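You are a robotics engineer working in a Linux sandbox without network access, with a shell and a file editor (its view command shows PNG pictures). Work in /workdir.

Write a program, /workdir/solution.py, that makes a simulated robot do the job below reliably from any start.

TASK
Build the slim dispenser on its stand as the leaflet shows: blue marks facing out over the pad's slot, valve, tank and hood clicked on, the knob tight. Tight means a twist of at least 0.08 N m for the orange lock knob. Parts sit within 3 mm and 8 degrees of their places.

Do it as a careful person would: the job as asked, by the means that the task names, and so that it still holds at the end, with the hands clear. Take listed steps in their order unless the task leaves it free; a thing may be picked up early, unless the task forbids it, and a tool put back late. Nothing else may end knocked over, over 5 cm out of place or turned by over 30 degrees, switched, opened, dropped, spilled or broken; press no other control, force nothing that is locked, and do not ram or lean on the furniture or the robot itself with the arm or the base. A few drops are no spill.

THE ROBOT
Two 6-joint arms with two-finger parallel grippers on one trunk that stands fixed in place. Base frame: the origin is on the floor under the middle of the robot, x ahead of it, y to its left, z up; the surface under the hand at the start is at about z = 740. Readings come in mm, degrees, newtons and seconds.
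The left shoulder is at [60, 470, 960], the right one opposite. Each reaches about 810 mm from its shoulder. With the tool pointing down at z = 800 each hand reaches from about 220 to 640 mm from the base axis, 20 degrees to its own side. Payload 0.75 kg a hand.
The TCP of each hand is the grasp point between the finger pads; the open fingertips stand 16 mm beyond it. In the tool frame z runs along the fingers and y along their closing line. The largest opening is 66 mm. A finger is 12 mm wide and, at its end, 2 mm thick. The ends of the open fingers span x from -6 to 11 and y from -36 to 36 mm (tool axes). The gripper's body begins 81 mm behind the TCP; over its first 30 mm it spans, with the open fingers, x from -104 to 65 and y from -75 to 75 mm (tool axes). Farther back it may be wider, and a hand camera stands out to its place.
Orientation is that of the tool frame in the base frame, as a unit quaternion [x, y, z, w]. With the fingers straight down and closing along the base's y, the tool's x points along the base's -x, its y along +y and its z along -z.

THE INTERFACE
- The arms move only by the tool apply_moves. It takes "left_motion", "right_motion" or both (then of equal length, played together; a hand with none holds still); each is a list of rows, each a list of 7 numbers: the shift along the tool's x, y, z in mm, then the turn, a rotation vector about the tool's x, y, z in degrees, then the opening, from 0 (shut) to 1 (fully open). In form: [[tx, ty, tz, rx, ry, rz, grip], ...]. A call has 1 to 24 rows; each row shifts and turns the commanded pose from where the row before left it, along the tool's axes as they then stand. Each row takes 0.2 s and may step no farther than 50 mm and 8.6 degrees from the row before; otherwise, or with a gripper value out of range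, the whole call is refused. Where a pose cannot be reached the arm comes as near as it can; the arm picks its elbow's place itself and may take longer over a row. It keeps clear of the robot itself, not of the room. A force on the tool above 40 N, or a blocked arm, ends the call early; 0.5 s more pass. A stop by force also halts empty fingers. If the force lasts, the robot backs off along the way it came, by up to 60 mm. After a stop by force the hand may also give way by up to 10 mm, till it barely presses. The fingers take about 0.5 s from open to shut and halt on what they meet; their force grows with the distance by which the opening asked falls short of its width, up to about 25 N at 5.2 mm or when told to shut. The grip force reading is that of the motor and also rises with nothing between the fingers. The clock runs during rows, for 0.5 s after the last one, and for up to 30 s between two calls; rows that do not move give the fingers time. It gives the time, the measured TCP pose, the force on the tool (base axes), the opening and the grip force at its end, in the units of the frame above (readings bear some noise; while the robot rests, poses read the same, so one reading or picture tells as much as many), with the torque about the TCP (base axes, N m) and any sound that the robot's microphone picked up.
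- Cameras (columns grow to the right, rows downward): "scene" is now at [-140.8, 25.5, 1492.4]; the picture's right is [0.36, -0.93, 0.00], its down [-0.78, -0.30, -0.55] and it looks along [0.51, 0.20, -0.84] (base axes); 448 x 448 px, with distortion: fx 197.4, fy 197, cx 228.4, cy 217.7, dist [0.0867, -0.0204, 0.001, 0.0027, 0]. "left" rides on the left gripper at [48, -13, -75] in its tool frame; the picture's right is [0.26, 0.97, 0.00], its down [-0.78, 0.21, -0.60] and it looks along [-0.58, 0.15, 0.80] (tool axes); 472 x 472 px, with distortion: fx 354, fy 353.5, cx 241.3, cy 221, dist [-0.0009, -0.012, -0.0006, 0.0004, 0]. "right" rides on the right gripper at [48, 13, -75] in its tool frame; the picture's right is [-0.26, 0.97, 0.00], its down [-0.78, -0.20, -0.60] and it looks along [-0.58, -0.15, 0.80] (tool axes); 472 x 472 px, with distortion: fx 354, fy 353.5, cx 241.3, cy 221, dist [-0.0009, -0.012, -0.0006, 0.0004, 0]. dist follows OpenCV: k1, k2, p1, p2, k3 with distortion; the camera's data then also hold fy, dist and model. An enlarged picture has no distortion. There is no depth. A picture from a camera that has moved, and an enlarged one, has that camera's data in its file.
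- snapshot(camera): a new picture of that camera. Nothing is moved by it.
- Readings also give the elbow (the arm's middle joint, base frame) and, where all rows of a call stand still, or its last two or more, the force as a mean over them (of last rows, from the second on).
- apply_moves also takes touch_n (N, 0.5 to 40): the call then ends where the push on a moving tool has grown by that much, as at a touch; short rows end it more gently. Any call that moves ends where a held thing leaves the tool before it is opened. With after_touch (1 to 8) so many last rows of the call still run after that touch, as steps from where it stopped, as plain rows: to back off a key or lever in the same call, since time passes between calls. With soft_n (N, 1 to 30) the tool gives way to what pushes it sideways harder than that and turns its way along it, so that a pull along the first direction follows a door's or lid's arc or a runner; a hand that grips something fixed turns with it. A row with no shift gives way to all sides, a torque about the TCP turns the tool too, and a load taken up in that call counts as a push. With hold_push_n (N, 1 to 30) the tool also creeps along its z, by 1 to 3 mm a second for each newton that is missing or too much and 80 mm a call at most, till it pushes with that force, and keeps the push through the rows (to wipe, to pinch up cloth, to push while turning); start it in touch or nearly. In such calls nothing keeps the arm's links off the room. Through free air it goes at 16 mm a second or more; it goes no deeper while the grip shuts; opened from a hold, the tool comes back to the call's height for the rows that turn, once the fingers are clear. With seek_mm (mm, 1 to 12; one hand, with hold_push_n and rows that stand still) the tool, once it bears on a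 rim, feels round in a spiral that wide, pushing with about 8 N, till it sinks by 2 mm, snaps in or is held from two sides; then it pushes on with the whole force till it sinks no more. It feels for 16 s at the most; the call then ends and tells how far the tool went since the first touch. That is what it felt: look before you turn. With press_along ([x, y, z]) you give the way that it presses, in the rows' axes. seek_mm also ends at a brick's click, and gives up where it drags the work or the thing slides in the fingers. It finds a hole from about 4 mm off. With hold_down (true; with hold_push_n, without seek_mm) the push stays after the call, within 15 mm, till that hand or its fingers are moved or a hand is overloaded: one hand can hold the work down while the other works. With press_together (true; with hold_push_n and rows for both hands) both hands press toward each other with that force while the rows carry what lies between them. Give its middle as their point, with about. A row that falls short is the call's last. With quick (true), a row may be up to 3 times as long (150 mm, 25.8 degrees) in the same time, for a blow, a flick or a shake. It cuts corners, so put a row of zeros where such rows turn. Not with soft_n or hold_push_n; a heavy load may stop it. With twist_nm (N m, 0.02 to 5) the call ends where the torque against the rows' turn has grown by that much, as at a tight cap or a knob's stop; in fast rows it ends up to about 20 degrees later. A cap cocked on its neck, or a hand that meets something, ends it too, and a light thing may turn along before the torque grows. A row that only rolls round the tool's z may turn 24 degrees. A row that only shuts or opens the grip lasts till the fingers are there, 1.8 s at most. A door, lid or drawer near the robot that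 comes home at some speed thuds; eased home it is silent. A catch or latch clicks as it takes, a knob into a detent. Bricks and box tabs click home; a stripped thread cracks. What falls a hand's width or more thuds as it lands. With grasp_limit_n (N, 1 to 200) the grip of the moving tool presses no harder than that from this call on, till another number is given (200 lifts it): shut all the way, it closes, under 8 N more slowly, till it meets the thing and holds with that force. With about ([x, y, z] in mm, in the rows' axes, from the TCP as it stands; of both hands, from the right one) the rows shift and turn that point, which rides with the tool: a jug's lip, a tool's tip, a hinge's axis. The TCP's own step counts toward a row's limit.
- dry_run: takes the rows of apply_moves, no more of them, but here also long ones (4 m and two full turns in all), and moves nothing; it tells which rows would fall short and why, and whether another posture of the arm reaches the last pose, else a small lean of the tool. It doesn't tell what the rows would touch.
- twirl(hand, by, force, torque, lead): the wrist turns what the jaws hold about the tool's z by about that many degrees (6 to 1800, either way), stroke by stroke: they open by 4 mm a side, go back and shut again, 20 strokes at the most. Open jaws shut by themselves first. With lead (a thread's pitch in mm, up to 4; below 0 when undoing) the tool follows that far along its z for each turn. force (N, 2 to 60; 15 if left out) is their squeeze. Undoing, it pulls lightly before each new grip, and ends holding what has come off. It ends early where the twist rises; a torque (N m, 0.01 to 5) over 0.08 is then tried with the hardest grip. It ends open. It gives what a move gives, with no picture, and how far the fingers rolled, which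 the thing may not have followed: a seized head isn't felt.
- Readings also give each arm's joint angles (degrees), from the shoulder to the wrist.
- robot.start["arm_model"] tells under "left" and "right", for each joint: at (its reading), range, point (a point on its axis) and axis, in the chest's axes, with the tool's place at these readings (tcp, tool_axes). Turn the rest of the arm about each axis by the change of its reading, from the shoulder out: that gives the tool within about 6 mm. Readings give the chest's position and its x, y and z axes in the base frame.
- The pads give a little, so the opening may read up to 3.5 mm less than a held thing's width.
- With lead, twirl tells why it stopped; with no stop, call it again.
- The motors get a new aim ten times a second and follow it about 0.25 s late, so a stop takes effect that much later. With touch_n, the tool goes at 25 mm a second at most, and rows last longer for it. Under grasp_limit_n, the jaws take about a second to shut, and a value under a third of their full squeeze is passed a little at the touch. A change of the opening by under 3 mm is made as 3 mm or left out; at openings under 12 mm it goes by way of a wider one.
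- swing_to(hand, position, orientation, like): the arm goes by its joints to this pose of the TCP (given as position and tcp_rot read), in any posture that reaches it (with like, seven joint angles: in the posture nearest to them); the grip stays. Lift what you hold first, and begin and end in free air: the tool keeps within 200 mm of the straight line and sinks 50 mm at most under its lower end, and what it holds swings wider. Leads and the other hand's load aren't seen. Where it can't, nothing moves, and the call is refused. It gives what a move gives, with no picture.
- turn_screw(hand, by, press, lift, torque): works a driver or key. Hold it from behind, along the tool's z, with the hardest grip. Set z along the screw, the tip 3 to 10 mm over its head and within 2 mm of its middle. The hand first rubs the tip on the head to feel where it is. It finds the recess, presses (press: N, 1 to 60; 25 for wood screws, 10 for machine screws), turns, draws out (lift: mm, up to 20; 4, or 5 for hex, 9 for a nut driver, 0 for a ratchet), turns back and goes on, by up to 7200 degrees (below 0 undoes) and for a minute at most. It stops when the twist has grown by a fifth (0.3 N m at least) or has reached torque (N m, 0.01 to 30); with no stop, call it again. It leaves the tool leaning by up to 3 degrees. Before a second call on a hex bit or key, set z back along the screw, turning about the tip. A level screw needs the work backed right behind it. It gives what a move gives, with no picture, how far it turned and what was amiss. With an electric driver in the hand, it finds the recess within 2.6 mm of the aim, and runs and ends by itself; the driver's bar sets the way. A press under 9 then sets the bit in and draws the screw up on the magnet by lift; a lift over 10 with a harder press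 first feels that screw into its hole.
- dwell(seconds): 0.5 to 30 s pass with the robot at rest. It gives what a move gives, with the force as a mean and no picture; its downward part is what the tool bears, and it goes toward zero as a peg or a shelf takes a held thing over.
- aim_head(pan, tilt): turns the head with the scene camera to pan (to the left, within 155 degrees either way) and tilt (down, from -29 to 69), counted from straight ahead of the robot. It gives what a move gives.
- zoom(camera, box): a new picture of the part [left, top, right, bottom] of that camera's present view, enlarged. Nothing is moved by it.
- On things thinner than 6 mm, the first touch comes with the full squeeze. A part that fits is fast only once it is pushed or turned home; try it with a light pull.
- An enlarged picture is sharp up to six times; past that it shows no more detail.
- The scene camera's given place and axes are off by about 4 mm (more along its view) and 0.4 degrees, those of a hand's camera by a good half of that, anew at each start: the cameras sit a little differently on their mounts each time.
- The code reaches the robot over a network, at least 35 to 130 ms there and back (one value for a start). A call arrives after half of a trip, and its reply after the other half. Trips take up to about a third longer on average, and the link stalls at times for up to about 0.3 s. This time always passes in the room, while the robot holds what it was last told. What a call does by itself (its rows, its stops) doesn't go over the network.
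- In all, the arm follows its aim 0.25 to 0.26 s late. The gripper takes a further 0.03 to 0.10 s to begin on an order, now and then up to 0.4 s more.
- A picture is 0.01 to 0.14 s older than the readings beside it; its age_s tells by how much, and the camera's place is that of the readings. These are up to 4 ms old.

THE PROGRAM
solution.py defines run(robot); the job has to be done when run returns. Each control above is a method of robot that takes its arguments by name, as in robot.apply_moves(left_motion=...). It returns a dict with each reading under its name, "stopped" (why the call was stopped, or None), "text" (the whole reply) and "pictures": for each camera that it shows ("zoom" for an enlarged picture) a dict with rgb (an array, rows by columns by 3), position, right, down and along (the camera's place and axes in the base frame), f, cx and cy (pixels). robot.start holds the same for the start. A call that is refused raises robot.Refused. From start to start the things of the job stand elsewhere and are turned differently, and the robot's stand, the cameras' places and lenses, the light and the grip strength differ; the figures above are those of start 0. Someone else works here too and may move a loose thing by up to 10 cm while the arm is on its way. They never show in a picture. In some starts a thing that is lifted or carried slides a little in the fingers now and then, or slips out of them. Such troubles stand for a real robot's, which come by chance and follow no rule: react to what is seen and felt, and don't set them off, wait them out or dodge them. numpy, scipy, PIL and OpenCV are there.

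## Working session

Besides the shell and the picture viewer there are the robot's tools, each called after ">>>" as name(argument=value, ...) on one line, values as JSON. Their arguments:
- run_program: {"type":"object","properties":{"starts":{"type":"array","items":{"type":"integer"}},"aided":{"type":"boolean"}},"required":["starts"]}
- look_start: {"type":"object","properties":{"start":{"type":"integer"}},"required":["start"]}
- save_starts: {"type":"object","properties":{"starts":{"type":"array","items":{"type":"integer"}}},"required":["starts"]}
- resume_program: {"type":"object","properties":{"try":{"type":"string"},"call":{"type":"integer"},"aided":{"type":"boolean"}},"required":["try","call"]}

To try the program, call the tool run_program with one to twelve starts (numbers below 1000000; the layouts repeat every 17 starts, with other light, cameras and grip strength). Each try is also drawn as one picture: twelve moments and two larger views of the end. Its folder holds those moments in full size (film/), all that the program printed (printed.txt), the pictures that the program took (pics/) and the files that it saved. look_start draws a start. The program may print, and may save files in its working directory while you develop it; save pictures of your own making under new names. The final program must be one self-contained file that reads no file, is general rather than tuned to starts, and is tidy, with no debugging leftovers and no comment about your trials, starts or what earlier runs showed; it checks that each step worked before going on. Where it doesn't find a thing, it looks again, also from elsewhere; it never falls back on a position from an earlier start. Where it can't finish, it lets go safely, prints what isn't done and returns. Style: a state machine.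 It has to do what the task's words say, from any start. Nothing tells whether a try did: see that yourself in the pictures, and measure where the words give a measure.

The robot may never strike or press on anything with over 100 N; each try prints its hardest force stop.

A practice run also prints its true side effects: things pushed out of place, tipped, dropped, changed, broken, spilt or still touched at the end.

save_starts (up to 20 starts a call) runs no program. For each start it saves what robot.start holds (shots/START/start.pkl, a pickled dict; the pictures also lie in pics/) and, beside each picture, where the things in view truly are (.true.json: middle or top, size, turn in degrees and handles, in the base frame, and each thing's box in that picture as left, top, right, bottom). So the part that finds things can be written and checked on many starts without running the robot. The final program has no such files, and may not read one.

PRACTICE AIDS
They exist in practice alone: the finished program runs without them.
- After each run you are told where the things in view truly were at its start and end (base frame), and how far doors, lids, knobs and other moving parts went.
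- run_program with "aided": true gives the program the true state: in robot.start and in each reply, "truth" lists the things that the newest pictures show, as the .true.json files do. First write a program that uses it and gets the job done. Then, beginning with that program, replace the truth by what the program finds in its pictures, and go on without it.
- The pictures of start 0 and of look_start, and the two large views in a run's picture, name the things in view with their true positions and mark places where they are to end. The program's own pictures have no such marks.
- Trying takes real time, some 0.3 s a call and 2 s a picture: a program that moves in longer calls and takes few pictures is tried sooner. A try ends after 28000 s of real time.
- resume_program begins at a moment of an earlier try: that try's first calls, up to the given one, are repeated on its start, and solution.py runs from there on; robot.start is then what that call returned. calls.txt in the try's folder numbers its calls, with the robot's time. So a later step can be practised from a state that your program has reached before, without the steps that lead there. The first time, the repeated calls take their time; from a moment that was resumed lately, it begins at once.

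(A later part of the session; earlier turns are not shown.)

```bash
cd /workdir; wc -l src/*.py; cat src/k_build.py
```

```text
   231 src/a_geom.py
   173 src/b_things.py
   337 src/c_vision.py
    71 src/d_kin.py
   166 src/e_arm.py
   139 src/f_belief.py
   215 src/g_hand.py
   323 src/h_world.py
   314 src/i_plan.py
   528 src/k_build.py
  2497 total


# --------------------------------------------------------------------------- the job

SUPPORT = dict(nozzle='stand', pump='nozzle', valve='pump', tank='stand', pad='stand', strainer='tank', hood='tank', knob='hood')
RIM = dict(PASSING, tank=9, hood=6)     # how far above its seat a part meets the rim that it goes into or over
INSIDE = dict(                          # and from where on it is caught there, so that pulling it back could undo the stack
    nozzle=15, pump=4.5, valve=4.5, tank=4.5, pad=8, strainer=20, hood=3.3, knob=8)
PROUD = dict(valve=1.5, tank=1.5, hood=1.5, knob=6.2)   # and how far it rests till it is clicked or screwed on
SETTLING = dict(strainer=0, knob=1)     # N; these go down by themselves, and a push would only rock the stack
CLICKS = ('valve', 'tank', 'hood')
TOPS = dict(                            # the opening and the height at which the fingertips press on a part
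    nozzle=(17, 40), pump=(19, 36), valve=(0, 19), tank=(36, 152), pad=(0, 63), strainer=(31, 37), hood=(40, 24))
BASE = np.array(list(product((-48, 33), (-28, 28), (29, 52))))          # the regions that are watched while a part goes on
TOP = np.array(list(product((-33, 33), (-28, 28), (160, 187))))
TWIST = 0.14                            # N m; what the knob needs, with a margin for the reading
PATIENCE = 10                           # setbacks with one part before giving up


class Builder:
    """The state machine. Each state is a method that returns the next one."""

    def __init__(self, robot):
        self.world, self.refusal = World(robot), robot.Refused
        self.link, self.todo = self.world.link, list(PARTS)
        self.move = self.hand = self.part = self.shun = self.arc = self.trouble = None
        self.setbacks = self.pecks = self.presses = self.unheard = self.unseen = self.vain = self.rechecks = 0
        self.heights, self.twists, self.drag, self.showings = [], [], None, {}

    def run(self):
        state = self.wake
        while state:
            try:
                state = state()
            except (Setback, self.refusal) as trouble:
                self.setbacks, self.trouble = self.setbacks + 1, trouble
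                state = self.recover if self.setbacks < PATIENCE + 4 else self.let_go if state != self.let_go else None
        print('Not fitted: %s; %s.' % (', '.join(self.todo), self.trouble) if self.todo else 'The dispenser is built.')

    # ----------------------------------------------------------------------- finding and choosing

    def wake(self):
        for hand in self.world.hands:
            self.world.gauge(hand)
        return self.survey

    def survey(self):
        world = self.world
        for hand in world.hands:
            world.park(hand)
        view = world.panorama()
        self.take_stock(view)
        if not self.todo and self.rechecks < 2:
            self.recheck(view)
        if not self.todo or self.setbacks >= PATIENCE:
            return None
        world.search(view, self.todo, self.part if self.part and self.part.name == self.todo[0] else None)
        due = world.things[self.todo[0]]
        if self.vain > 1:
            due.found, self.vain = False, 0
        return self.plan if due.found else self.scout

    def take_stock(self, view):
        """Puts the parts that are no longer on their seats back on the list, going by how well each first showed there."""
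        things = self.world.things
        for part in [things[name] for name in reversed(PARTS) if name not in self.todo]:
            seen = self.world.observe(view, part)
            if seen is not None:
                first = self.showings.setdefault(part.name, part.scores[view.frame])
                part.found = seen or part.scores[view.frame] >= 0.6 * first
        self.todo = [name for name in PARTS if name in self.todo or not things[name].found]

    def recheck(self, view):
        """Puts back on the list what the last steps may have upset: the loose pad, and the catches under the knob."""
        pad, self.rechecks = self.world.things['pad'], self.rechecks + 1
        pad.loosen(spread(0.1, 3.0), pad.pose[:3, 3])
        self.world.observe(view, pad)
        astray = np.linalg.norm(pad.middle - apply(self.world.stand.pose @ PAD.seat, PAD.shape.middle))
        self.todo = ['pad'] if astray > 2 else [] if self.latched() else ['knob']

    def scout(self):
        """Looks for the next part with the hands' cameras, on its seat and from over several places of the bench."""
        world = self.world
        due = world.things[self.todo[0]]
        places = [(x, y, TABLE) for x, y in ((380, -170), (350, 60), (380, 300), (620, 320), (560, 110), (590, -150))]
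        for place in [apply(world.stand.pose @ due.kind.seat, due.shape.middle)] * world.stand.found + places:
            hand = world.hands[int(place[1] < 0)]
            T = vantage(world, hand, np.array([place]), leans=(0, 12), distances=(330, 400))
            if T is not None:
                hand.arm.set_opening(WIDEST)
                world.travel(hand, T)
                if world.stand.found and hand.lens.covers(world.stand.corners):
                    world.look(hand.lens, [world.stand])
                hand.drift()
                world.search(hand.lens.view(), [due.name], due)
                due.found = due.found and world.credible(hand.lens, due)
                world.park(hand)
            if due.found:
                return self.plan
        raise Setback('the %s is nowhere to be seen' % due.name)

    def plan(self):
        """Chooses the next move: of the next part, or else of a later one that is in its way."""
        world = self.world
        part = self.part = world.things[self.todo[0]]
        if self.mounted() and (self.presses < 4 or part.kind in (HOOD, KNOB)):      # pulling these would undo the stack
            return self.wind if part.kind is KNOB and not self.tight() else self.press
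        self.shun, self.pecks, self.presses, self.heights, self.twists = None, 0, 0, [], []
        self.move = Planner(world, part, self.setbacks).first_move()
        for other in sorted(self.near(part, 120), key=lambda thing: np.linalg.norm(thing.middle - part.middle)):
            if self.move is None and other.name in self.todo and Planner(world, part, without=[other]).first_move():
                self.shun = part.middle
                self.move = Planner(world, other, self.setbacks, shun=self.shun).first_move()
        self.move = self.move or best_shove(world, part, self.setbacks)
        if self.move is None:
            part.found = False
            raise Setback('no hand can take the %s' % part.name)
        self.hand, self.part = self.move.hand, self.move.part
        return self.approach

    def near(self, part, reach):
        return [thing for thing in self.world.known([part]) if thing.name not in ('leaflet', 'neighbour')
                and np.linalg.norm(thing.middle - part.middle) < reach + thing.shape.radius]

    # ----------------------------------------------------------------------- picking up

    def gripping(self):
        """The tool's pose for the planned grip, as the part lies now."""
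        return self.part.pose @ self.move.grip.pose

    def confirm(self, others=()):
        """Measures the part with the hand that is about to take it."""
        part = self.part
        part.found = bool(self.world.look(self.hand.lens, [part, *others], part.corners))
        self.vain = 0 if part.found else self.vain + 1
        if not part.found or max(gap(part.pose, self.move.start)) > 30:
            raise Setback('the %s is not where it was' % part.name)

    def approach(self):
        self.hand.arm.set_opening(self.move.grip.opening)
        self.world.travel(self.hand, backed(self.gripping(), STANDOFF))
        self.part.loosen(lying_cover(2.0, 2.0), self.part.middle)
        self.confirm(self.near(self.part, 50))
        return self.shove if len(self.move.path) else self.grasp

    def shove(self):
        """Pushes a part that no hand can take to where one can."""
        hand, part = self.hand, self.part
        hand.arm.set_opening(0)
        hand.glide(backed(self.gripping(), 40))
        if self.world.look(hand.lens, [part]) is False:
            raise Setback('the %s is not where it was' % part.name)
        hand.glide(self.gripping(), 8)
        hand.arm.touching, path = True, part.pose @ self.move.path
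        part.found, self.setbacks = False, self.setbacks + 1
        hand.follow([T for a, b in zip(path, path[1:]) for T in line(a, b, 6)] + [path[-2]])
        hand.withdraw()
        return self.survey

    def grasp(self):
        hand, part = self.hand, self.part
        hand.glide(backed(self.gripping(), 35))
        for back in (14, 3):
            self.confirm()
            hand.steer(backed(self.gripping(), back))
        self.confirm()
        for _ in range(3):
            hand.creep(self.gripping())
            if np.linalg.norm(hand.miss(self.gripping())) < 1.2:
                break
        hand.arm.touching = True
        hand.arm.set_opening(0, grasp_limit_n=200)
        if hand.empty or abs(hand.width - self.move.grip.width + 1.3) > 3:
            raise Setback('the fingers missed the %s' % part.name)
        hand.drift()
        hand.held, hand.held_width, self.unseen = part, hand.width, 0
        part.hang_on(hand.tool)
        self.inspect()
        return self.lift

    def inspect(self):
        """Measures how the part sits in the fingers."""
        hand, part = self.hand, self.part
        for mm, degrees in ((1.0, 2.0), (4.0, 8.0)):
            part.loosen(spread(mm, degrees), apply(hand.pose, TIP))
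            if self.world.look(hand.lens, [part]) is not False:
                self.unseen = 0
                return
        self.unseen += 1
        raise Setback('the %s does not show in the fingers' % part.name)

    def lift(self):
        """Lifts the part till it is clear of everything."""
        world, hand = self.world, self.hand
        for mm in (rise(world, self.part), 30, 30, 30, 30, 30):
            if hand.arm.touching or (world.room(hand) < 10 and hand.posture(raised(hand.pose, mm)) is not None):
                hand.glide(raised(hand.pose, mm), 7)
                hand.arm.touching = False
        if self.unseen < 2:
            self.inspect()
        return self.carry

    # ----------------------------------------------------------------------- putting in place

    def support(self):
        return self.world.things[SUPPORT[self.part.name]]

    def unsupported(self):
        """Whether the top of the stack has been missed in several views."""
        return self.support().kind in (TANK, HOOD) and self.support().name not in self.todo and self.support().misses > 2

    def seat(self):
        """Where the part belongs, going by the thing that it goes on."""
        return self.support().pose @ inv(self.support().kind.seat) @ self.part.kind.seat

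    def offset(self):
        """How far the part is to the side of its seat and above it, in mm, and how far it is turned from it."""
        error, turns = inv(self.seat()) @ self.part.pose, self.part.kind.turns
        turned = min(gap(error, spin(z=a))[1] for a in turns) if turns else angle(error[:3, 2], UP)
        return np.hypot(error[0, 3], error[1, 3]), error[2, 3], turned

    def mounted(self):
        aside, height, turned = self.offset()
        return aside < 3.5 and turned < 9 and -4 < height < INSIDE[self.part.name] + 0.7

    def placing(self, height=0.0):
        """The tool's pose that holds the part so high over its goal. After misses, the aim circles round the seat."""
        under = self.support() if self.move.seats else self.world.stand
        dither = turn(UP * 137 * self.pecks)[0] * np.clip(0.25 * (self.pecks - 2), 0, 0.9)
        return pose(dither + UP * height) @ under.pose @ inv(under.kind.seat) @ self.move.goal @ inv(self.part.local)

    def foot(self):
        return self.part.local[:3, 3]

    def miss(self, height=0.0):
        """From so high over its goal to where the foot of the part is."""
        return self.hand.miss(self.placing(height), self.foot())

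    def carry(self):
        """Brings the part over its goal. One that has slid out of measure is put down, to be taken anew."""
        world, hand, part = self.world, self.hand, self.part
        askew = self.unseen > 1
        aside = askew or self.setbacks >= PATIENCE or self.unsupported()
        move = (Planner(world, part, shun=world.stand.middle if aside else self.shun).first_move()
                or Planner(world, part, shun=world.stand.middle, anywhere=True).first_move())
        if move is None:
            raise Setback('there is no place for the %s' % part.name)
        self.move = move
        if askew:
            world.travel(hand, self.placing(LIFT + 15 + TABLE - apply(self.placing(), hand.load())[:, 2].min()))
            return self.set_down
        world.travel(hand, self.placing(PASSING[part.name] + 30 if move.seats else LIFT), self.inspect if part.kind is TANK else None)
        self.inspect()
        if not move.seats:
            hand.glide(self.placing(12), 6)
            return self.set_down
        joint = apply(self.seat(), part.shape.points[::3] * (1, 1, 0) + UP * (RIM[part.name] + 2))
        self.watch()
        T = vantage(world, world.other(hand), joint, unit(joint.mean(0) - hand.camera.pose[:3, 3]), [part])
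        if T is not None:
            world.travel(world.other(hand), T)
        return self.align

    def watch(self):
        """Measures the part against what it goes on, with each camera that has them in sight, and gives what each one
        tells. Where a camera misses it, the part or the arm is not where it seems, and it looks again with more doubt."""
        world, part = self.world, self.part
        site = np.r_[part.corners, apply(world.stand.pose, BASE if part.kind.seat[2, 3] < 100 else TOP)]
        things = list(dict.fromkeys([part, self.support(), world.stand] + [world.things['tank']] * (part.kind is PAD)))
        before, seen = part.pose, []
        if part.name in MARKS and part.sure < 1:
            world.look(world.head, [part])
        if part.kind is HOOD:
            world.look(world.head, things, np.r_[site, self.support().corners])
        for hand in (self.hand, world.other(self.hand)):
            if hand.lens.covers(part.corners) and gap(hand.camera.pose, part.pose)[0] < 450:
                seen.append(world.look(hand.lens, things, site))
                if seen[-1] is False:
                    frame, doubt = (self.hand.tool, spread(5.0, 1.0)) if self.hand.held else (part, spread(3.0, 4.0))
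                    frame.loosen(doubt, part.middle)
                    seen[-1] = world.look(hand.lens, things, site)
        if gap(before, part.pose)[1] > 90:
            raise Setback('the %s faces the wrong way' % part.name)
        return seen

    def align(self):
        """Brings the part down to just over the rim, in line with it. The hood has next to no play."""
        hand, name = self.hand, self.part.name
        rim = RIM[name]
        for height in sorted({PASSING[name] + 17, rim + 17, rim + 10}, reverse=True):
            if height < self.miss()[2] + 2:
                if False in self.watch() and not self.pecks and self.setbacks < 3:
                    raise Setback('the cameras disagree about the %s' % name)
                hand.steer(self.placing(height), self.foot())
        for _ in range(3):
            self.watch()
            error = twist_between(hand.pose, self.placing())[3:]
            if np.linalg.norm(error) < 1.5 and (name != 'hood' or abs(error[2]) < 0.4):
                break
            hand.glide(self.placing(rim + 8), 6)
        if self.unsupported():
            raise Setback('the %s is not on its seat' % self.support().name)
        hand.creep(self.placing(rim + 4), self.foot())
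        self.watch()
        for _ in range(4):
            miss = self.miss(rim)
            if np.hypot(miss[0], miss[1]) < 0.7:
                break
            hand.creep(self.placing(rim + max(miss[2] - 0.5, 2)), self.foot())
        return self.insert

    def set_down(self):
        self.hand.descend(self.placing(), self.foot())
        return self.release

    def insert(self):
        """Lowers the part onto its seat. Where it lands on the rim instead, it is lifted off for another go."""
        hand, name = self.hand, self.part.name
        before, proud = self.miss()[2], PROUD.get(name, 0)
        for _ in range(3):
            hand.descend(self.placing(proud), self.foot(), RIM[name] - proud)
            if not proud + 2.5 < self.miss()[2] < RIM[name] - 1:
                break
        hand.bear((SETTLING.get(name, 4),))
        self.support().loosen(spread(0.3, 0.1), self.support().middle)
        self.inspect()
        self.watch()
        _, height, turned = self.offset()
        sinking = proud + 2.5 < height < min(before, RIM[name]) - 1.5
        if height < INSIDE[name] and turned < (4 if name == 'hood' else 8) and not sinking:
            return self.click if name in CLICKS else self.release
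        hand.bear((0,))
        if sinking:
            return self.insert
        hand.creep(self.placing(max(RIM[name] + 5, height + 4)), self.foot())
        hand.arm.touching = False
        self.pecks += 1
        if self.pecks % (8 if name == 'hood' else 4) == 0:
            self.support().loosen(spread(2.0, 0.5), self.support().middle)
            self.part.sure = 0.0
            raise Setback('the %s does not go in' % name)
        return self.align

    def click(self):
        self.hand.bear((10, 16, 22), self.latched)
        self.hand.bear((0,))
        return self.release

    def release(self):
        hand, part = self.hand, self.part
        hand.held = None
        part.hang_on(self.world.stand)
        hand.arm.set_opening(hand.held_width + 14)
        hand.withdraw(10 * (part.pose[2, 2] > 0.9))
        if not self.move.seats:
            part.loosen(spread(1.5, 2.0), part.middle)
        return self.verify if self.move.seats else self.survey

    # ----------------------------------------------------------------------- making fast

    def latched(self):
        """Whether as many catches were heard to hold as there should be by now."""
        wanted = sum(name not in self.todo[1:] for name in CLICKS)
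        return self.link.snaps - self.link.pops + self.unheard >= wanted

    def reach_top(self, thing, height, opening):
        """Brings the handiest hand near to the top of a part that sits in its place."""
        world, point = self.world, apply(thing.pose, UP * height)
        hand, self.arc = widest_arc(world, thing, point, opening)
        self.hand = hand
        world.park(world.other(hand))
        hand.arm.set_opening(opening)
        world.travel(hand, backed(pose(point) @ self.arc[len(self.arc) // 2], 45))
        self.review()

    def review(self):
        """Measures the part anew where it sits."""
        for thing, doubt in ((self.support(), spread(0.5, 0.2)), (self.part, spread(1.5, 1.5))):
            if thing is not self.world.stand:
                thing.loosen(doubt, thing.middle)
        self.part.found = any(self.watch())
        if not self.part.found or not self.mounted():
            raise Setback('the %s is not on its seat' % self.part.name)

    def press(self):
        """Presses the part home with the fingertips, and all that lies under it. The catches do not take under a
        push on the knob, so the fingertips go on the hood to both sides of it. A loose part is also set upright."""
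        thing = self.support() if self.part.kind is KNOB else self.part
        opening, height = TOPS[thing.name]
        self.presses += 1
        self.reach_top(thing, height, opening)
        hand, T = self.hand, self.arc[len(self.arc) // 2]
        edge = TIP + (5 * (T[2, 0] < -0.1), 0, 0)

        def touching(above):
            return pose(apply(thing.pose, UP * height) + UP * above - apply(T, edge)) @ T

        hand.glide(touching(10), 8)
        self.watch()
        hand.creep(touching(4), edge)
        hand.descend(touching(0), edge)
        if thing.name in CLICKS:
            hand.bear((6, 11, 16, 21, 26)[:3 + self.presses], self.latched)
        else:
            hand.bear((3,))
            hand.creep(pose((apply(self.seat(), UP * height) - apply(thing.pose, UP * height)) * (1, 1, 0)) @ hand.pose)
            hand.bear((8,))
        hand.bear((3,))
        hand.withdraw(15)
        return self.verify

    def around(self, i, sunk=0.0):
        """A pose of the arc round the knob. Leaning fingers reach a little past its axis, so as not to slide off."""
        ahead = self.arc[i][:3, 2] * (1, 1, 0)
        return pose(apply(self.part.pose, UP * (4 + 3 * np.linalg.norm(ahead) - sunk)) + 5 * ahead) @ self.arc[i]

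    def stroke(self, stops, grip):
        """Turns the knob along the arc with a grip of so many N. Gives the mean of the twists read at the stops after
        the first, or None where the fingers lost hold."""
        hand, first, twists = self.hand, stops[0], []
        here = min(range(len(self.arc)), key=lambda i: gap(self.arc[i], hand.pose)[1])
        hand.follow([self.around(i) for i in [*range(here, first, -1), first]])
        self.review()
        for _ in range(2):
            if np.linalg.norm(hand.miss(self.around(first))) > 0.6:
                hand.creep(self.around(first))
        hand.arm.touching = True
        if grip:
            hand.arm.set_opening(0, grasp_limit_n=grip)
        for start, end in zip(stops, stops[1:]):
            if hand.arm.follow([hand.as_read(self.around(i, (i - first) / (stops[-1] - first))) for i in range(start + 1, end + 1)]):
                hand.arm.set_opening(42)
                hand.withdraw()
                return None
            twists.append(hand.twist_about(self.part.middle))
        hand.arm.set_opening(42)
        hand.arm.touching = False
        return np.mean(twists)

    def tight(self):
        return sum(twist > TWIST for twist in self.twists) >= 2

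    def wind(self):
        """Brings the open fingers round the knob."""
        self.reach_top(self.part, 6, 42)
        self.hand.glide(self.around(len(self.arc) // 2), 8)
        self.drag = None
        return self.run_down

    def run_down(self):
        """Runs the knob down its thread, with a grip so light that it hardly rocks the stack."""
        stalled = len(self.heights) > 3 and self.heights[-4] - 0.3 < self.heights[-1] < 3
        if stalled or len(self.heights) * len(self.arc) > 700:
            return self.tighten
        held = self.stroke((0, len(self.arc) - 1), 1.5) is not None
        self.heights.append(self.offset()[1])
        return self.run_down if held else self.wind

    def tighten(self):
        """Turns the knob on in short, firm strokes, which slip when it is tight. The twist on it is what the arm
        reads beyond its own drag, as felt with open fingers."""
        stops = np.unique(np.clip(len(self.arc) // 2 + np.array([-5, 0, 2, 4]), 0, len(self.arc) - 1))
        if self.drag is None:
            self.drag = self.stroke(stops, 0)
            return self.wind if self.drag is None else self.tighten
        if len(self.twists) > 60:
            raise Setback('the knob does not get tight')
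        twist = self.stroke(stops, min(10 + 2.5 * sum(twist > TWIST / 3 for twist in self.twists), 24))
        self.twists.append(0.0 if twist is None else twist - self.drag)
        if twist is None:
            return self.wind
        if not self.tight():
            return self.tighten
        self.hand.withdraw()
        return self.verify

    def verify(self):
        """Goes on to the next part only when this one is seen to be home and heard to be fast."""
        part = self.part
        self.review()
        if part.kind is KNOB and not self.tight():
            return self.wind
        (_, height, turned), fast = self.offset(), self.latched() or part.name not in PROUD
        if self.presses < 4 and not (fast and (height < 1.3 and turned < 3.5 or part.kind is KNOB or self.presses > 1)):
            return self.press
        if height > 2.5 + (part.kind is KNOB) or not (fast or self.setbacks > 2):
            raise Setback('the %s does not go home' % part.name)
        if part.name in PROUD:
            self.unheard = sum(name not in self.todo[1:] for name in CLICKS) - self.link.snaps + self.link.pops
        part.put(self.world.stand.pose @ part.kind.seat, spread(0.4, 0.3), self.world.stand)
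        self.todo.remove(part.name)
        self.showings.pop(part.name, None)
        self.setbacks = self.presses = 0
        return self.survey

    # ----------------------------------------------------------------------- setbacks

    def recover(self):
        """Carries on with a part that is still in the fingers; else backs the hands off and looks at everything anew."""
        world = self.world
        for hand in world.hands:
            if hand.slipped:
                self.link.call('dwell', seconds=1)
                hand.held_width, hand.held.misses, self.unseen = hand.width, 1, 2
                if hand.empty:
                    hand.held.found, hand.held = False, None
            if hand.held:
                world.park(world.other(hand))
                return self.release if self.move.seats and self.mounted() else self.lift
            if hand.arm.touching or world.room(hand) < 10:
                hand.arm.set_opening(hand.width + 14)
                hand.withdraw()
        return self.survey

    def let_go(self):
        """The last resort: lowers a part that is still in the fingers till it bears on something, and lets go."""
        for hand in self.world.hands:
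            part, hand.held = hand.held, None
            if part:
                hand.descend(raised(hand.pose, TABLE - apply(part.pose, part.shape.points)[:, 2].min()), TIP)
            if hand.arm.touching:
                hand.arm.set_opening(hand.width + 14)
                hand.withdraw()
        return None


def run(robot):
    Builder(robot).run()
```

```bash
cd /workdir; cat src/h_world.py
```

```text
# --------------------------------------------------------------------------- the bench as the robot knows it

SEEN = 0.45                             # a fit with this score confirms a thing where it was expected
FOUND = 0.55                            # and with this one a thing that was searched for, or one that is easily mistaken
MISTAKABLE = ('stand', 'pad')
SLIDING = np.diag([7, 1, 7, 2, 8, 2]) ** 2              # how a part may shift between the pads, in the tool's axes
TRUNK = Solid((200, 700), 0, 828, (-28, 0))


class World:
    def __init__(self, robot):
        self.link, self.belief = Link(robot), Belief()
        self.hands = [Hand(self.link, self.belief, side) for side in ('left', 'right')]
        kinds = dict(FIXTURES, **PARTS, neighbour=NEIGHBOUR)
        self.things = {name: Thing(self.belief, name, kind) for name, kind in kinds.items()}
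        self.stand = self.things['stand']
        self.head = self.outline = None

    def other(self, hand):
        return self.hands[hand is self.hands[0]]

    def known(self, without=()):
        return [thing for thing in self.things.values() if thing.found and thing not in without]

    def blockers(self, lens_frame, without=()):
        return [(thing.shape, thing.pose) for thing in self.known(without)] + [
            blocker for hand in self.hands for blocker in hand.blockers(lens_frame is hand.camera)]

    # ----------------------------------------------------------------------- looking

    def doubt(self, thing, camera):
        """By how many mm a thing may lie off where a camera expects it."""
        return np.sqrt(np.linalg.eigvalsh(self.belief.between(thing, camera, thing.middle)[1][:3, :3])[-1])

    def match(self, view, frame, shape, blockers, doubt, guesses=()):
        """The best fit of a shape near to where its frame is believed to be, or to other guesses. It counts in its
        favour that much of the shape shows and in the right colours, and against it that it lies far off."""
        T, middle = frame.pose, apply(frame.pose, shape.middle)
        cover = 2 * self.belief.between(frame, view.frame, middle)[1] + doubt
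        reach = 3 * np.sqrt(np.linalg.eigvalsh(cover[:3, :3])[-1])
        fits = [Fit(view, shape, guess, cover, T, blockers, (12, 8, 6, 4, 2, 2)) for guess in [T, *guesses]]
        for guess in [T, *guesses]:
            sight = apply(guess, shape.middle) - view.eye
            for _, ray in slide(view, shape, guess, reach, blockers, 3 if guess is T else 1):
                aside = np.linalg.norm(np.cross(ray, unit(apply(fits[0].pose, shape.middle) - view.eye))) * view.f
                if aside > 3 or guess is not T:
                    start = pose(ray * np.linalg.norm(sight) - sight) @ guess
                    fits.append(Fit(view, shape, start, cover, T, blockers, (9, 6, 4, 3, 2, 2)))

        def evidence(fit):
            step = change(shape, T, fit.pose)
            support = (fit.edges * (0.3 + 0.7 * fit.paint) - 0.25) * np.sqrt(fit.share_seen + 0.01)
            return support - 0.004 * step @ np.linalg.solve(cover, step)

        return max(fits, key=evidence)

    def rematch(self, view, part, blockers, fit):
        """A better fit of a held part, if there is one that has it slid or tipped between the pads."""
        tool, ray = part.parent.pose, unit(part.middle - view.eye)
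        ways = lever(part.middle - apply(tool, TIP)) @ np.kron(np.eye(2), tool[:3, :3])
        guesses = [changed(part.shape, part.pose, np.r_[ray * mm, 0, 0, 0] + ways[:, 4] * degrees)
                   for mm in (-6, 0, 6, 12, 18) for degrees in (-8, 0, 8)] + [raised(part.pose, -mm) for mm in range(3, 22, 3)]
        slid = self.match(view, part, part.shape, blockers, ways @ SLIDING @ ways.T, guesses)
        wanted = max(fit.likeness + 0.08 + 2 * max(fit.paint - slid.paint - 0.1, 0), FOUND)
        if slid.likeness < wanted or slid.share_seen < 0.6 * fit.share_seen:
            return fit
        part.loosen(ways @ SLIDING @ ways.T, part.middle)
        return slid

    def observe(self, view, thing):
        """Measures a thing in a view. True where it shows, False where it is missing, None where one can't tell."""
        blockers = self.blockers(view.frame, [thing])
        trace = Trace(view, thing.shape, thing.pose, blockers)
        enough = 0.04 if self.doubt(thing, view.frame) < 2.5 else 0.15
        if trace.share_seen < enough or len(trace.points) < 18:
            return None
        fit = self.match(view, thing, thing.shape, blockers, spread(0.5, 0.5))
        in_hand = any(hand.held is thing and hand.camera is view.frame for hand in self.hands)
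        if in_hand and fit.likeness < max(FOUND, thing.scores.get(view.frame, 0) - 0.1):
            fit = self.rematch(view, thing, blockers, fit)
        thing.scores[view.frame] = fit.likeness
        if fit.likeness < (FOUND if thing.name in MISTAKABLE else SEEN) or fit.share_seen < 0.8 * enough:
            missing = trace.share_seen > 0.5 or (in_hand and fit.likeness < 0.35)
            thing.misses += missing
            return False if missing else None
        thing.misses = 0
        self.belief.absorb(thing, view, thing.shape, fit)
        self.check_way(view, thing, blockers, fit)
        return True

    def check_way(self, view, thing, blockers, fit):
        """Settles which way round a thing lies, where its outline leaves that open."""
        if thing.sure < 1 and thing.name in MARKS:
            self.check_mark(view, thing, blockers)
        if thing.sure < 1 and thing.name in WAISTS and view.frame is not self.head.frame:
            self.check_ends(view, thing, blockers, fit)

    def check_ends(self, view, thing, blockers, fit):
        """Turns the idea of a thing end for end where, over all close views so far, it fits better so."""
        starts = [fit.pose @ shift(z=2 * WAISTS[thing.name] + mm) @ spin(x=180) for mm in (-1.5, 0, 1.5)]
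        other = max((Fit(view, thing.shape, T, spread(1.5, 3.0), blockers=blockers, reaches=(14, 10, 6, 4, 2, 2)) for T in starts), key=merit)
        if min(other.share_seen, fit.share_seen) > 0.5:
            thing.sure += 3 * (fit.likeness - other.likeness)
        if thing.sure < -0.1:
            thing.sure = -thing.sure
            thing.put(other.pose, spread(2.0, 2.0), thing.parent)

    def check_mark(self, view, thing, blockers):
        """Turns the idea of a thing round where its blue mark proves to be on the other side. Glare can hide a mark,
        so one that has been seen is not doubted again."""
        blue, squarely = [], unit(thing.middle - view.eye) @ thing.pose[:3, 0] > 0.3
        for T in (thing.pose, thing.pose @ spin(z=180)):
            points = apply(T, MARKS[thing.name])
            uv = view.project(points)[0]
            seen = view.within(uv) & ~blocked(view.eye, points, blockers) & (unit(points[0] - view.eye) @ T[:3, 0] > 0.12)
            blue.append(agreement(view.colours(uv[seen]), 'blue', 1.0).mean() if seen.sum() > 4 else np.nan)
        thing.sure = float(blue[0] > 0.6 or blue[1] > 0.6)
        if (blue[0] < 0.1 and squarely) or blue[1] > 0.6:
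            thing.put(thing.pose @ spin(z=180), spread(2.0, 2.0), thing.parent)

    def look(self, lens, things, focus=None):
        """Takes a picture of the things, or of the points in focus, and measures them in it, the best seen first."""
        for hand in self.hands:
            hand.drift()
        margin = 4 + 2.5 * max(self.doubt(thing, lens.frame) for thing in things)
        view = lens.view(np.concatenate([thing.corners for thing in things]) if focus is None else focus, margin)
        shown = {t: len(Trace(view, t.shape, t.pose, self.blockers(view.frame, [t]), 8.0).points) for t in things}
        seen = {thing: self.observe(view, thing) for thing in sorted(things, key=shown.get, reverse=True)}
        return seen[things[0]]

    def gauge(self, hand):
        """Finds how the hand's camera sits, from where the fingers show in it."""
        wanted = 2
        for width, likeness in ((60, 0.75), (24, 0.75), (45, 0.7), (34, 0.65), (54, FOUND)):
            hand.arm.set_opening(width)
            shape = finger_shape(hand.width)
            view = hand.lens.view(apply(hand.pose, shape.points[shape.points[:, 2] > -22]), 8)
            guesses = [hand.pose @ pose(step) for step in product((-4, 4), repeat=3)]
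            fit = self.match(view, hand.tool, shape, (), spread(0.5, 0.5), guesses)
            if fit.likeness > likeness:
                self.belief.absorb(hand.tool, view, shape, fit)
                wanted -= 1
            if not wanted:
                break

    # ----------------------------------------------------------------------- finding things

    def panorama(self, pan=6):
        """A sharp picture of the whole bench from the head."""
        if self.head is None:
            self.link.call('aim_head', pan=pan, tilt=48)
            picture = self.link.snapshot('scene')
            frame = Frame(self.belief, camera_of(picture), None, np.diag([3, 3, 6, 0.35, 0.35, 0.35]) ** 2)
            self.head = Lens(self.link, 'scene', picture, frame)
        side = self.head.size // 5 + 1
        corners = [np.array([u, v]) * side + self.head.size // 2 for v in (-1, 0) for u in (-1.5, -0.5, 0.5)]
        return View(joined([self.link.zoom('scene', [*c, *(c + side)]) for c in corners]), self.head.frame)

    def inset(self, places):
        """How far places lie inside the stand's work place or, till the stand is found, inside the bench as it shows."""
        if self.stand.found:
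            local = apply(inv(self.stand.pose), places)[..., :2]
            return np.minimum(local - WORK_PLACE[0], WORK_PLACE[1] - local).min(-1)
        along = np.roll(self.outline, -1, axis=0) - self.outline
        inward = along[:, ::-1] * (-1, 1) / np.linalg.norm(along, axis=1)[:, None]
        inward *= np.sign(np.einsum('ij,ij->i', self.outline.mean(0) - self.outline, inward))[:, None]
        inside = (places[..., :2] @ inward.T - np.einsum('ij,ij->i', self.outline, inward)).min(-1)
        return np.minimum(inside, 900 - np.hypot(places[..., 0], places[..., 1]))

    def adopt(self, view, thing, fit, shape=None):
        """Starts a thing anew from a fit that a search gave."""
        if fit is None or merit(fit) < FOUND:
            return False
        thing.put(fit.pose, lying_cover(20.0, 15.0))
        thing.sure = 0.0
        self.belief.absorb(thing, view, shape or thing.shape, fit)
        self.check_way(view, thing, self.blockers(view.frame, [thing]), fit)
        return True

    def seek(self, view, thing, kind=None):
        """Searches a view for a thing on the free parts of the table that it sees steeply enough, in its usual rest first."""
        def vacant(places):
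            steep = view.eye[2] - places[..., 2] > 0.45 * np.linalg.norm(places - view.eye, axis=-1)
            return steep & (np.minimum(self.inset(places), self.spare(places)) > 0)

        kind, blockers = kind or thing.kind, self.blockers(view.frame, [thing])
        fits = hunt(view, kind, kind.rests[:kind.usual], vacant, blockers)[:1]
        if not fits or merit(fits[0]) < CLEAR:
            fits += hunt(view, kind, kind.rests[kind.usual:], vacant, blockers)[:1]
        best = max(fits, key=merit, default=None)
        if self.adopt(view, thing, best, kind.shape) or best is None or merit(best) < 0.25:
            return thing.found
        if self.adopt(view, thing, propped(view, kind.shape, best.pose, blockers), kind.shape):
            thing.loosen(spread(2.0, 2.0), thing.middle)
        return thing.found

    def seek_fixtures(self, view):
        if self.outline is None:
            self.outline = table_outline(view)
        if not self.stand.found:
            if not self.seek(view, self.stand):
                return
            self.things['neighbour'].put(self.stand.pose, spread(0, 0), self.stand)
        leaflet = self.things['leaflet']
        if not leaflet.found:
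            starts = [self.stand.pose @ shift(200) @ spin(z=yaw) for yaw in range(-15, 16, 5)]
            fit = best_placed(view, leaflet.shape, starts, 130, self.blockers(view.frame), (20, 12, 7, 4, 2))
            if fit and fit.score > 0.3:
                leaflet.put(fit.pose, spread(0, 0), self.stand)
        for name, stored in STORED.items():
            fixture = self.things[name]
            if not fixture.found and self.seek(view, fixture, loaded(name)):
                for part, T in stored.items():
                    self.things[part].put(fixture.pose @ T, spread(0.5, 1.0), fixture)

    def seek_at(self, view, part, fixture, place):
        """Looks for a part at a place of a fixture."""
        part.put(fixture.pose @ place, spread(2.5, 2.0), fixture)
        part.sure = 0.0
        fit = self.match(view, part, part.shape, self.blockers(view.frame, [part]), spread(0.5, 0.5))
        part.found = merit(fit) > FOUND
        if part.found:
            self.belief.absorb(part, view, part.shape, fit)
        return part.found

    def credible(self, lens, part):
        """Whether a find also shows clearly in a closer look, and lies where there is room for it."""
        if not self.look(lens, [part]) or part.scores[lens.frame] < FOUND:
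            return False
        points = apply(part.pose, part.kind.surface)
        return part.parent is not None or min(self.spare(points, [part]).min(), self.inset(points).min()) > -4

    def search(self, view, names, due=None):
        """Checks these parts in a view and searches it for those that are not where they were. The one that is due
        may also be on its seat, and one that is kept in a rack may still be there, either way round."""
        self.seek_fixtures(view)
        parts = sorted((self.things[name] for name in names), key=lambda part: -part.shape.radius)
        for part in parts:
            part.found = part.found and self.observe(view, part) is not False
        for part in parts:
            places = [(self.stand, part.kind.seat)] * (part is due) + [
                (self.things[name], spin(z=yaw) @ stored[part.name]) for name, stored in STORED.items() if part.name in stored for yaw in (0, 180)]
            if self.stand.found and not part.found and not any(self.seek_at(view, part, *place) for place in places if place[0].found):
                self.seek(view, part)

    # ----------------------------------------------------------------------- keeping clear

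    def spare(self, points, without=(), needs=0.0):
        """The room that each point has to spare from the things on the bench, counted up to 50 mm."""
        flat = points.reshape(-1, 3)
        least = np.full(len(flat), 50.0) + needs
        for thing in self.known(without):
            near = np.nonzero(np.linalg.norm(flat - thing.middle, axis=1) < thing.shape.radius + least + 5)[0]
            for solid in thing.kind.solids if len(near) else ():
                least[near] = np.minimum(least[near], solid.distance(thing.pose, flat[near]))
        return (least - needs).reshape(points.shape[:-1])

    def clearance(self, hand, q, width, without=(), load=np.zeros((0, 3)), other_at=None):
        """Room to spare round an arm in a posture, with a load given as points in the tool's frame."""
        T = hand.at(q)
        points, needs = gripper_points(width)
        centres, radii = hand.spheres(q)
        points, needs = np.r_[apply(T, np.r_[points, load]), centres[5:12]], np.r_[needs, np.zeros(len(load)), radii[5:12]]
        spare = min(self.spare(points, without, needs).min(), (points[:, 2] - needs).min() - TABLE)
        other = self.other(hand)
        far_centres, far_radii = other.spheres(other.q if other_at is None else other_at)
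        apart = (np.linalg.norm(centres[:, None] - far_centres, axis=2) - radii[:, None] - far_radii).min() - 15
        base = apply(T, gripper_points(width)[0]) - hand.chain.shoulder
        own = np.hypot(np.hypot(base[:, 0], base[:, 1]), np.maximum(base[:, 2], 0)).min() - 125
        return min(spare, apart, own, (TRUNK.distance(np.eye(4), points) - needs).min())

    def room(self, hand):
        """Room to spare round an arm and its load where they are."""
        return self.clearance(hand, hand.q, hand.width, [hand.held], hand.load())

    def route(self, hand, goal):
        """Postures that lead to the goal, by the shortest of the ways with ample room, or else with less."""
        start, without, load = hand.q, [hand.held], hand.load()
        ends = [(hand.at(q)[:3, 3], self.clearance(hand, q, hand.width, without, load)) for q in (start, goal)]

        def passable(a, b, room, leeway):
            shares = np.linspace(0, 1, 2 * len(hand.arm.sweep(a, b, 50.0)) + 1)[1:]
            for share in sorted(shares, key=lambda s: s * 7 % 1):
                q = a + share * (b - a)
                wanted = min([room] + [spare - leeway + 0.15 * np.linalg.norm(hand.at(q)[:3, 3] - at) for at, spare in ends])
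                if self.clearance(hand, q, hand.width, without, load) < wanted:
                    return False
            return True

        def over(q):
            T = hand.at(q)
            inward = unit((hand.chain.shoulder - T[:3, 3]) * (1, 1, 0))
            lifted = [hand.posture(pose(inward * back + UP * up) @ T) for up in (40, 90, 150, 230, 300) for back in (0, 0.4 * up, up)]
            return [q] + [p for p in lifted + [hand.posture(backed(T, 60))] if p is not None]

        def length(postures):
            return sum(np.abs((b - a) * (1, 1.5, 1, 0.2, 0.3, 0.1)).sum() for a, b in zip(postures, postures[1:]))

        ways = sorted(([start, a, *via, b, goal] for a in over(start) for b in over(goal) for via in ([], [hand.home])), key=length)
        for room, leeway in ((18, 1.5), (10, 3), (4, 6)):
            legs = {}
            for way in ways:
                pairs = [(a, b) for a, b in zip(way, way[1:]) if a is not b]
                for a, b in sorted(pairs, key=lambda pair: (legs.get((id(pair[0]), id(pair[1])), True), length(pair))):
                    if (id(a), id(b)) not in legs:
                        legs[id(a), id(b)] = passable(a, b, room, leeway)
                    if not legs[id(a), id(b)]:
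                        break
                else:
                    return [b for _, b in pairs]
        raise Setback('no clear way for the %s arm' % hand.side)

    def travel(self, hand, T, check=None):
        goal = hand.posture(T)
        if goal is None:
            raise Setback('a pose lies out of reach')
        hand.swing(self.route(hand, goal), check)

    def park(self, hand):
        if np.abs(hand.q - hand.home).max() > 8:
            hand.swing(self.route(hand, hand.home))
```

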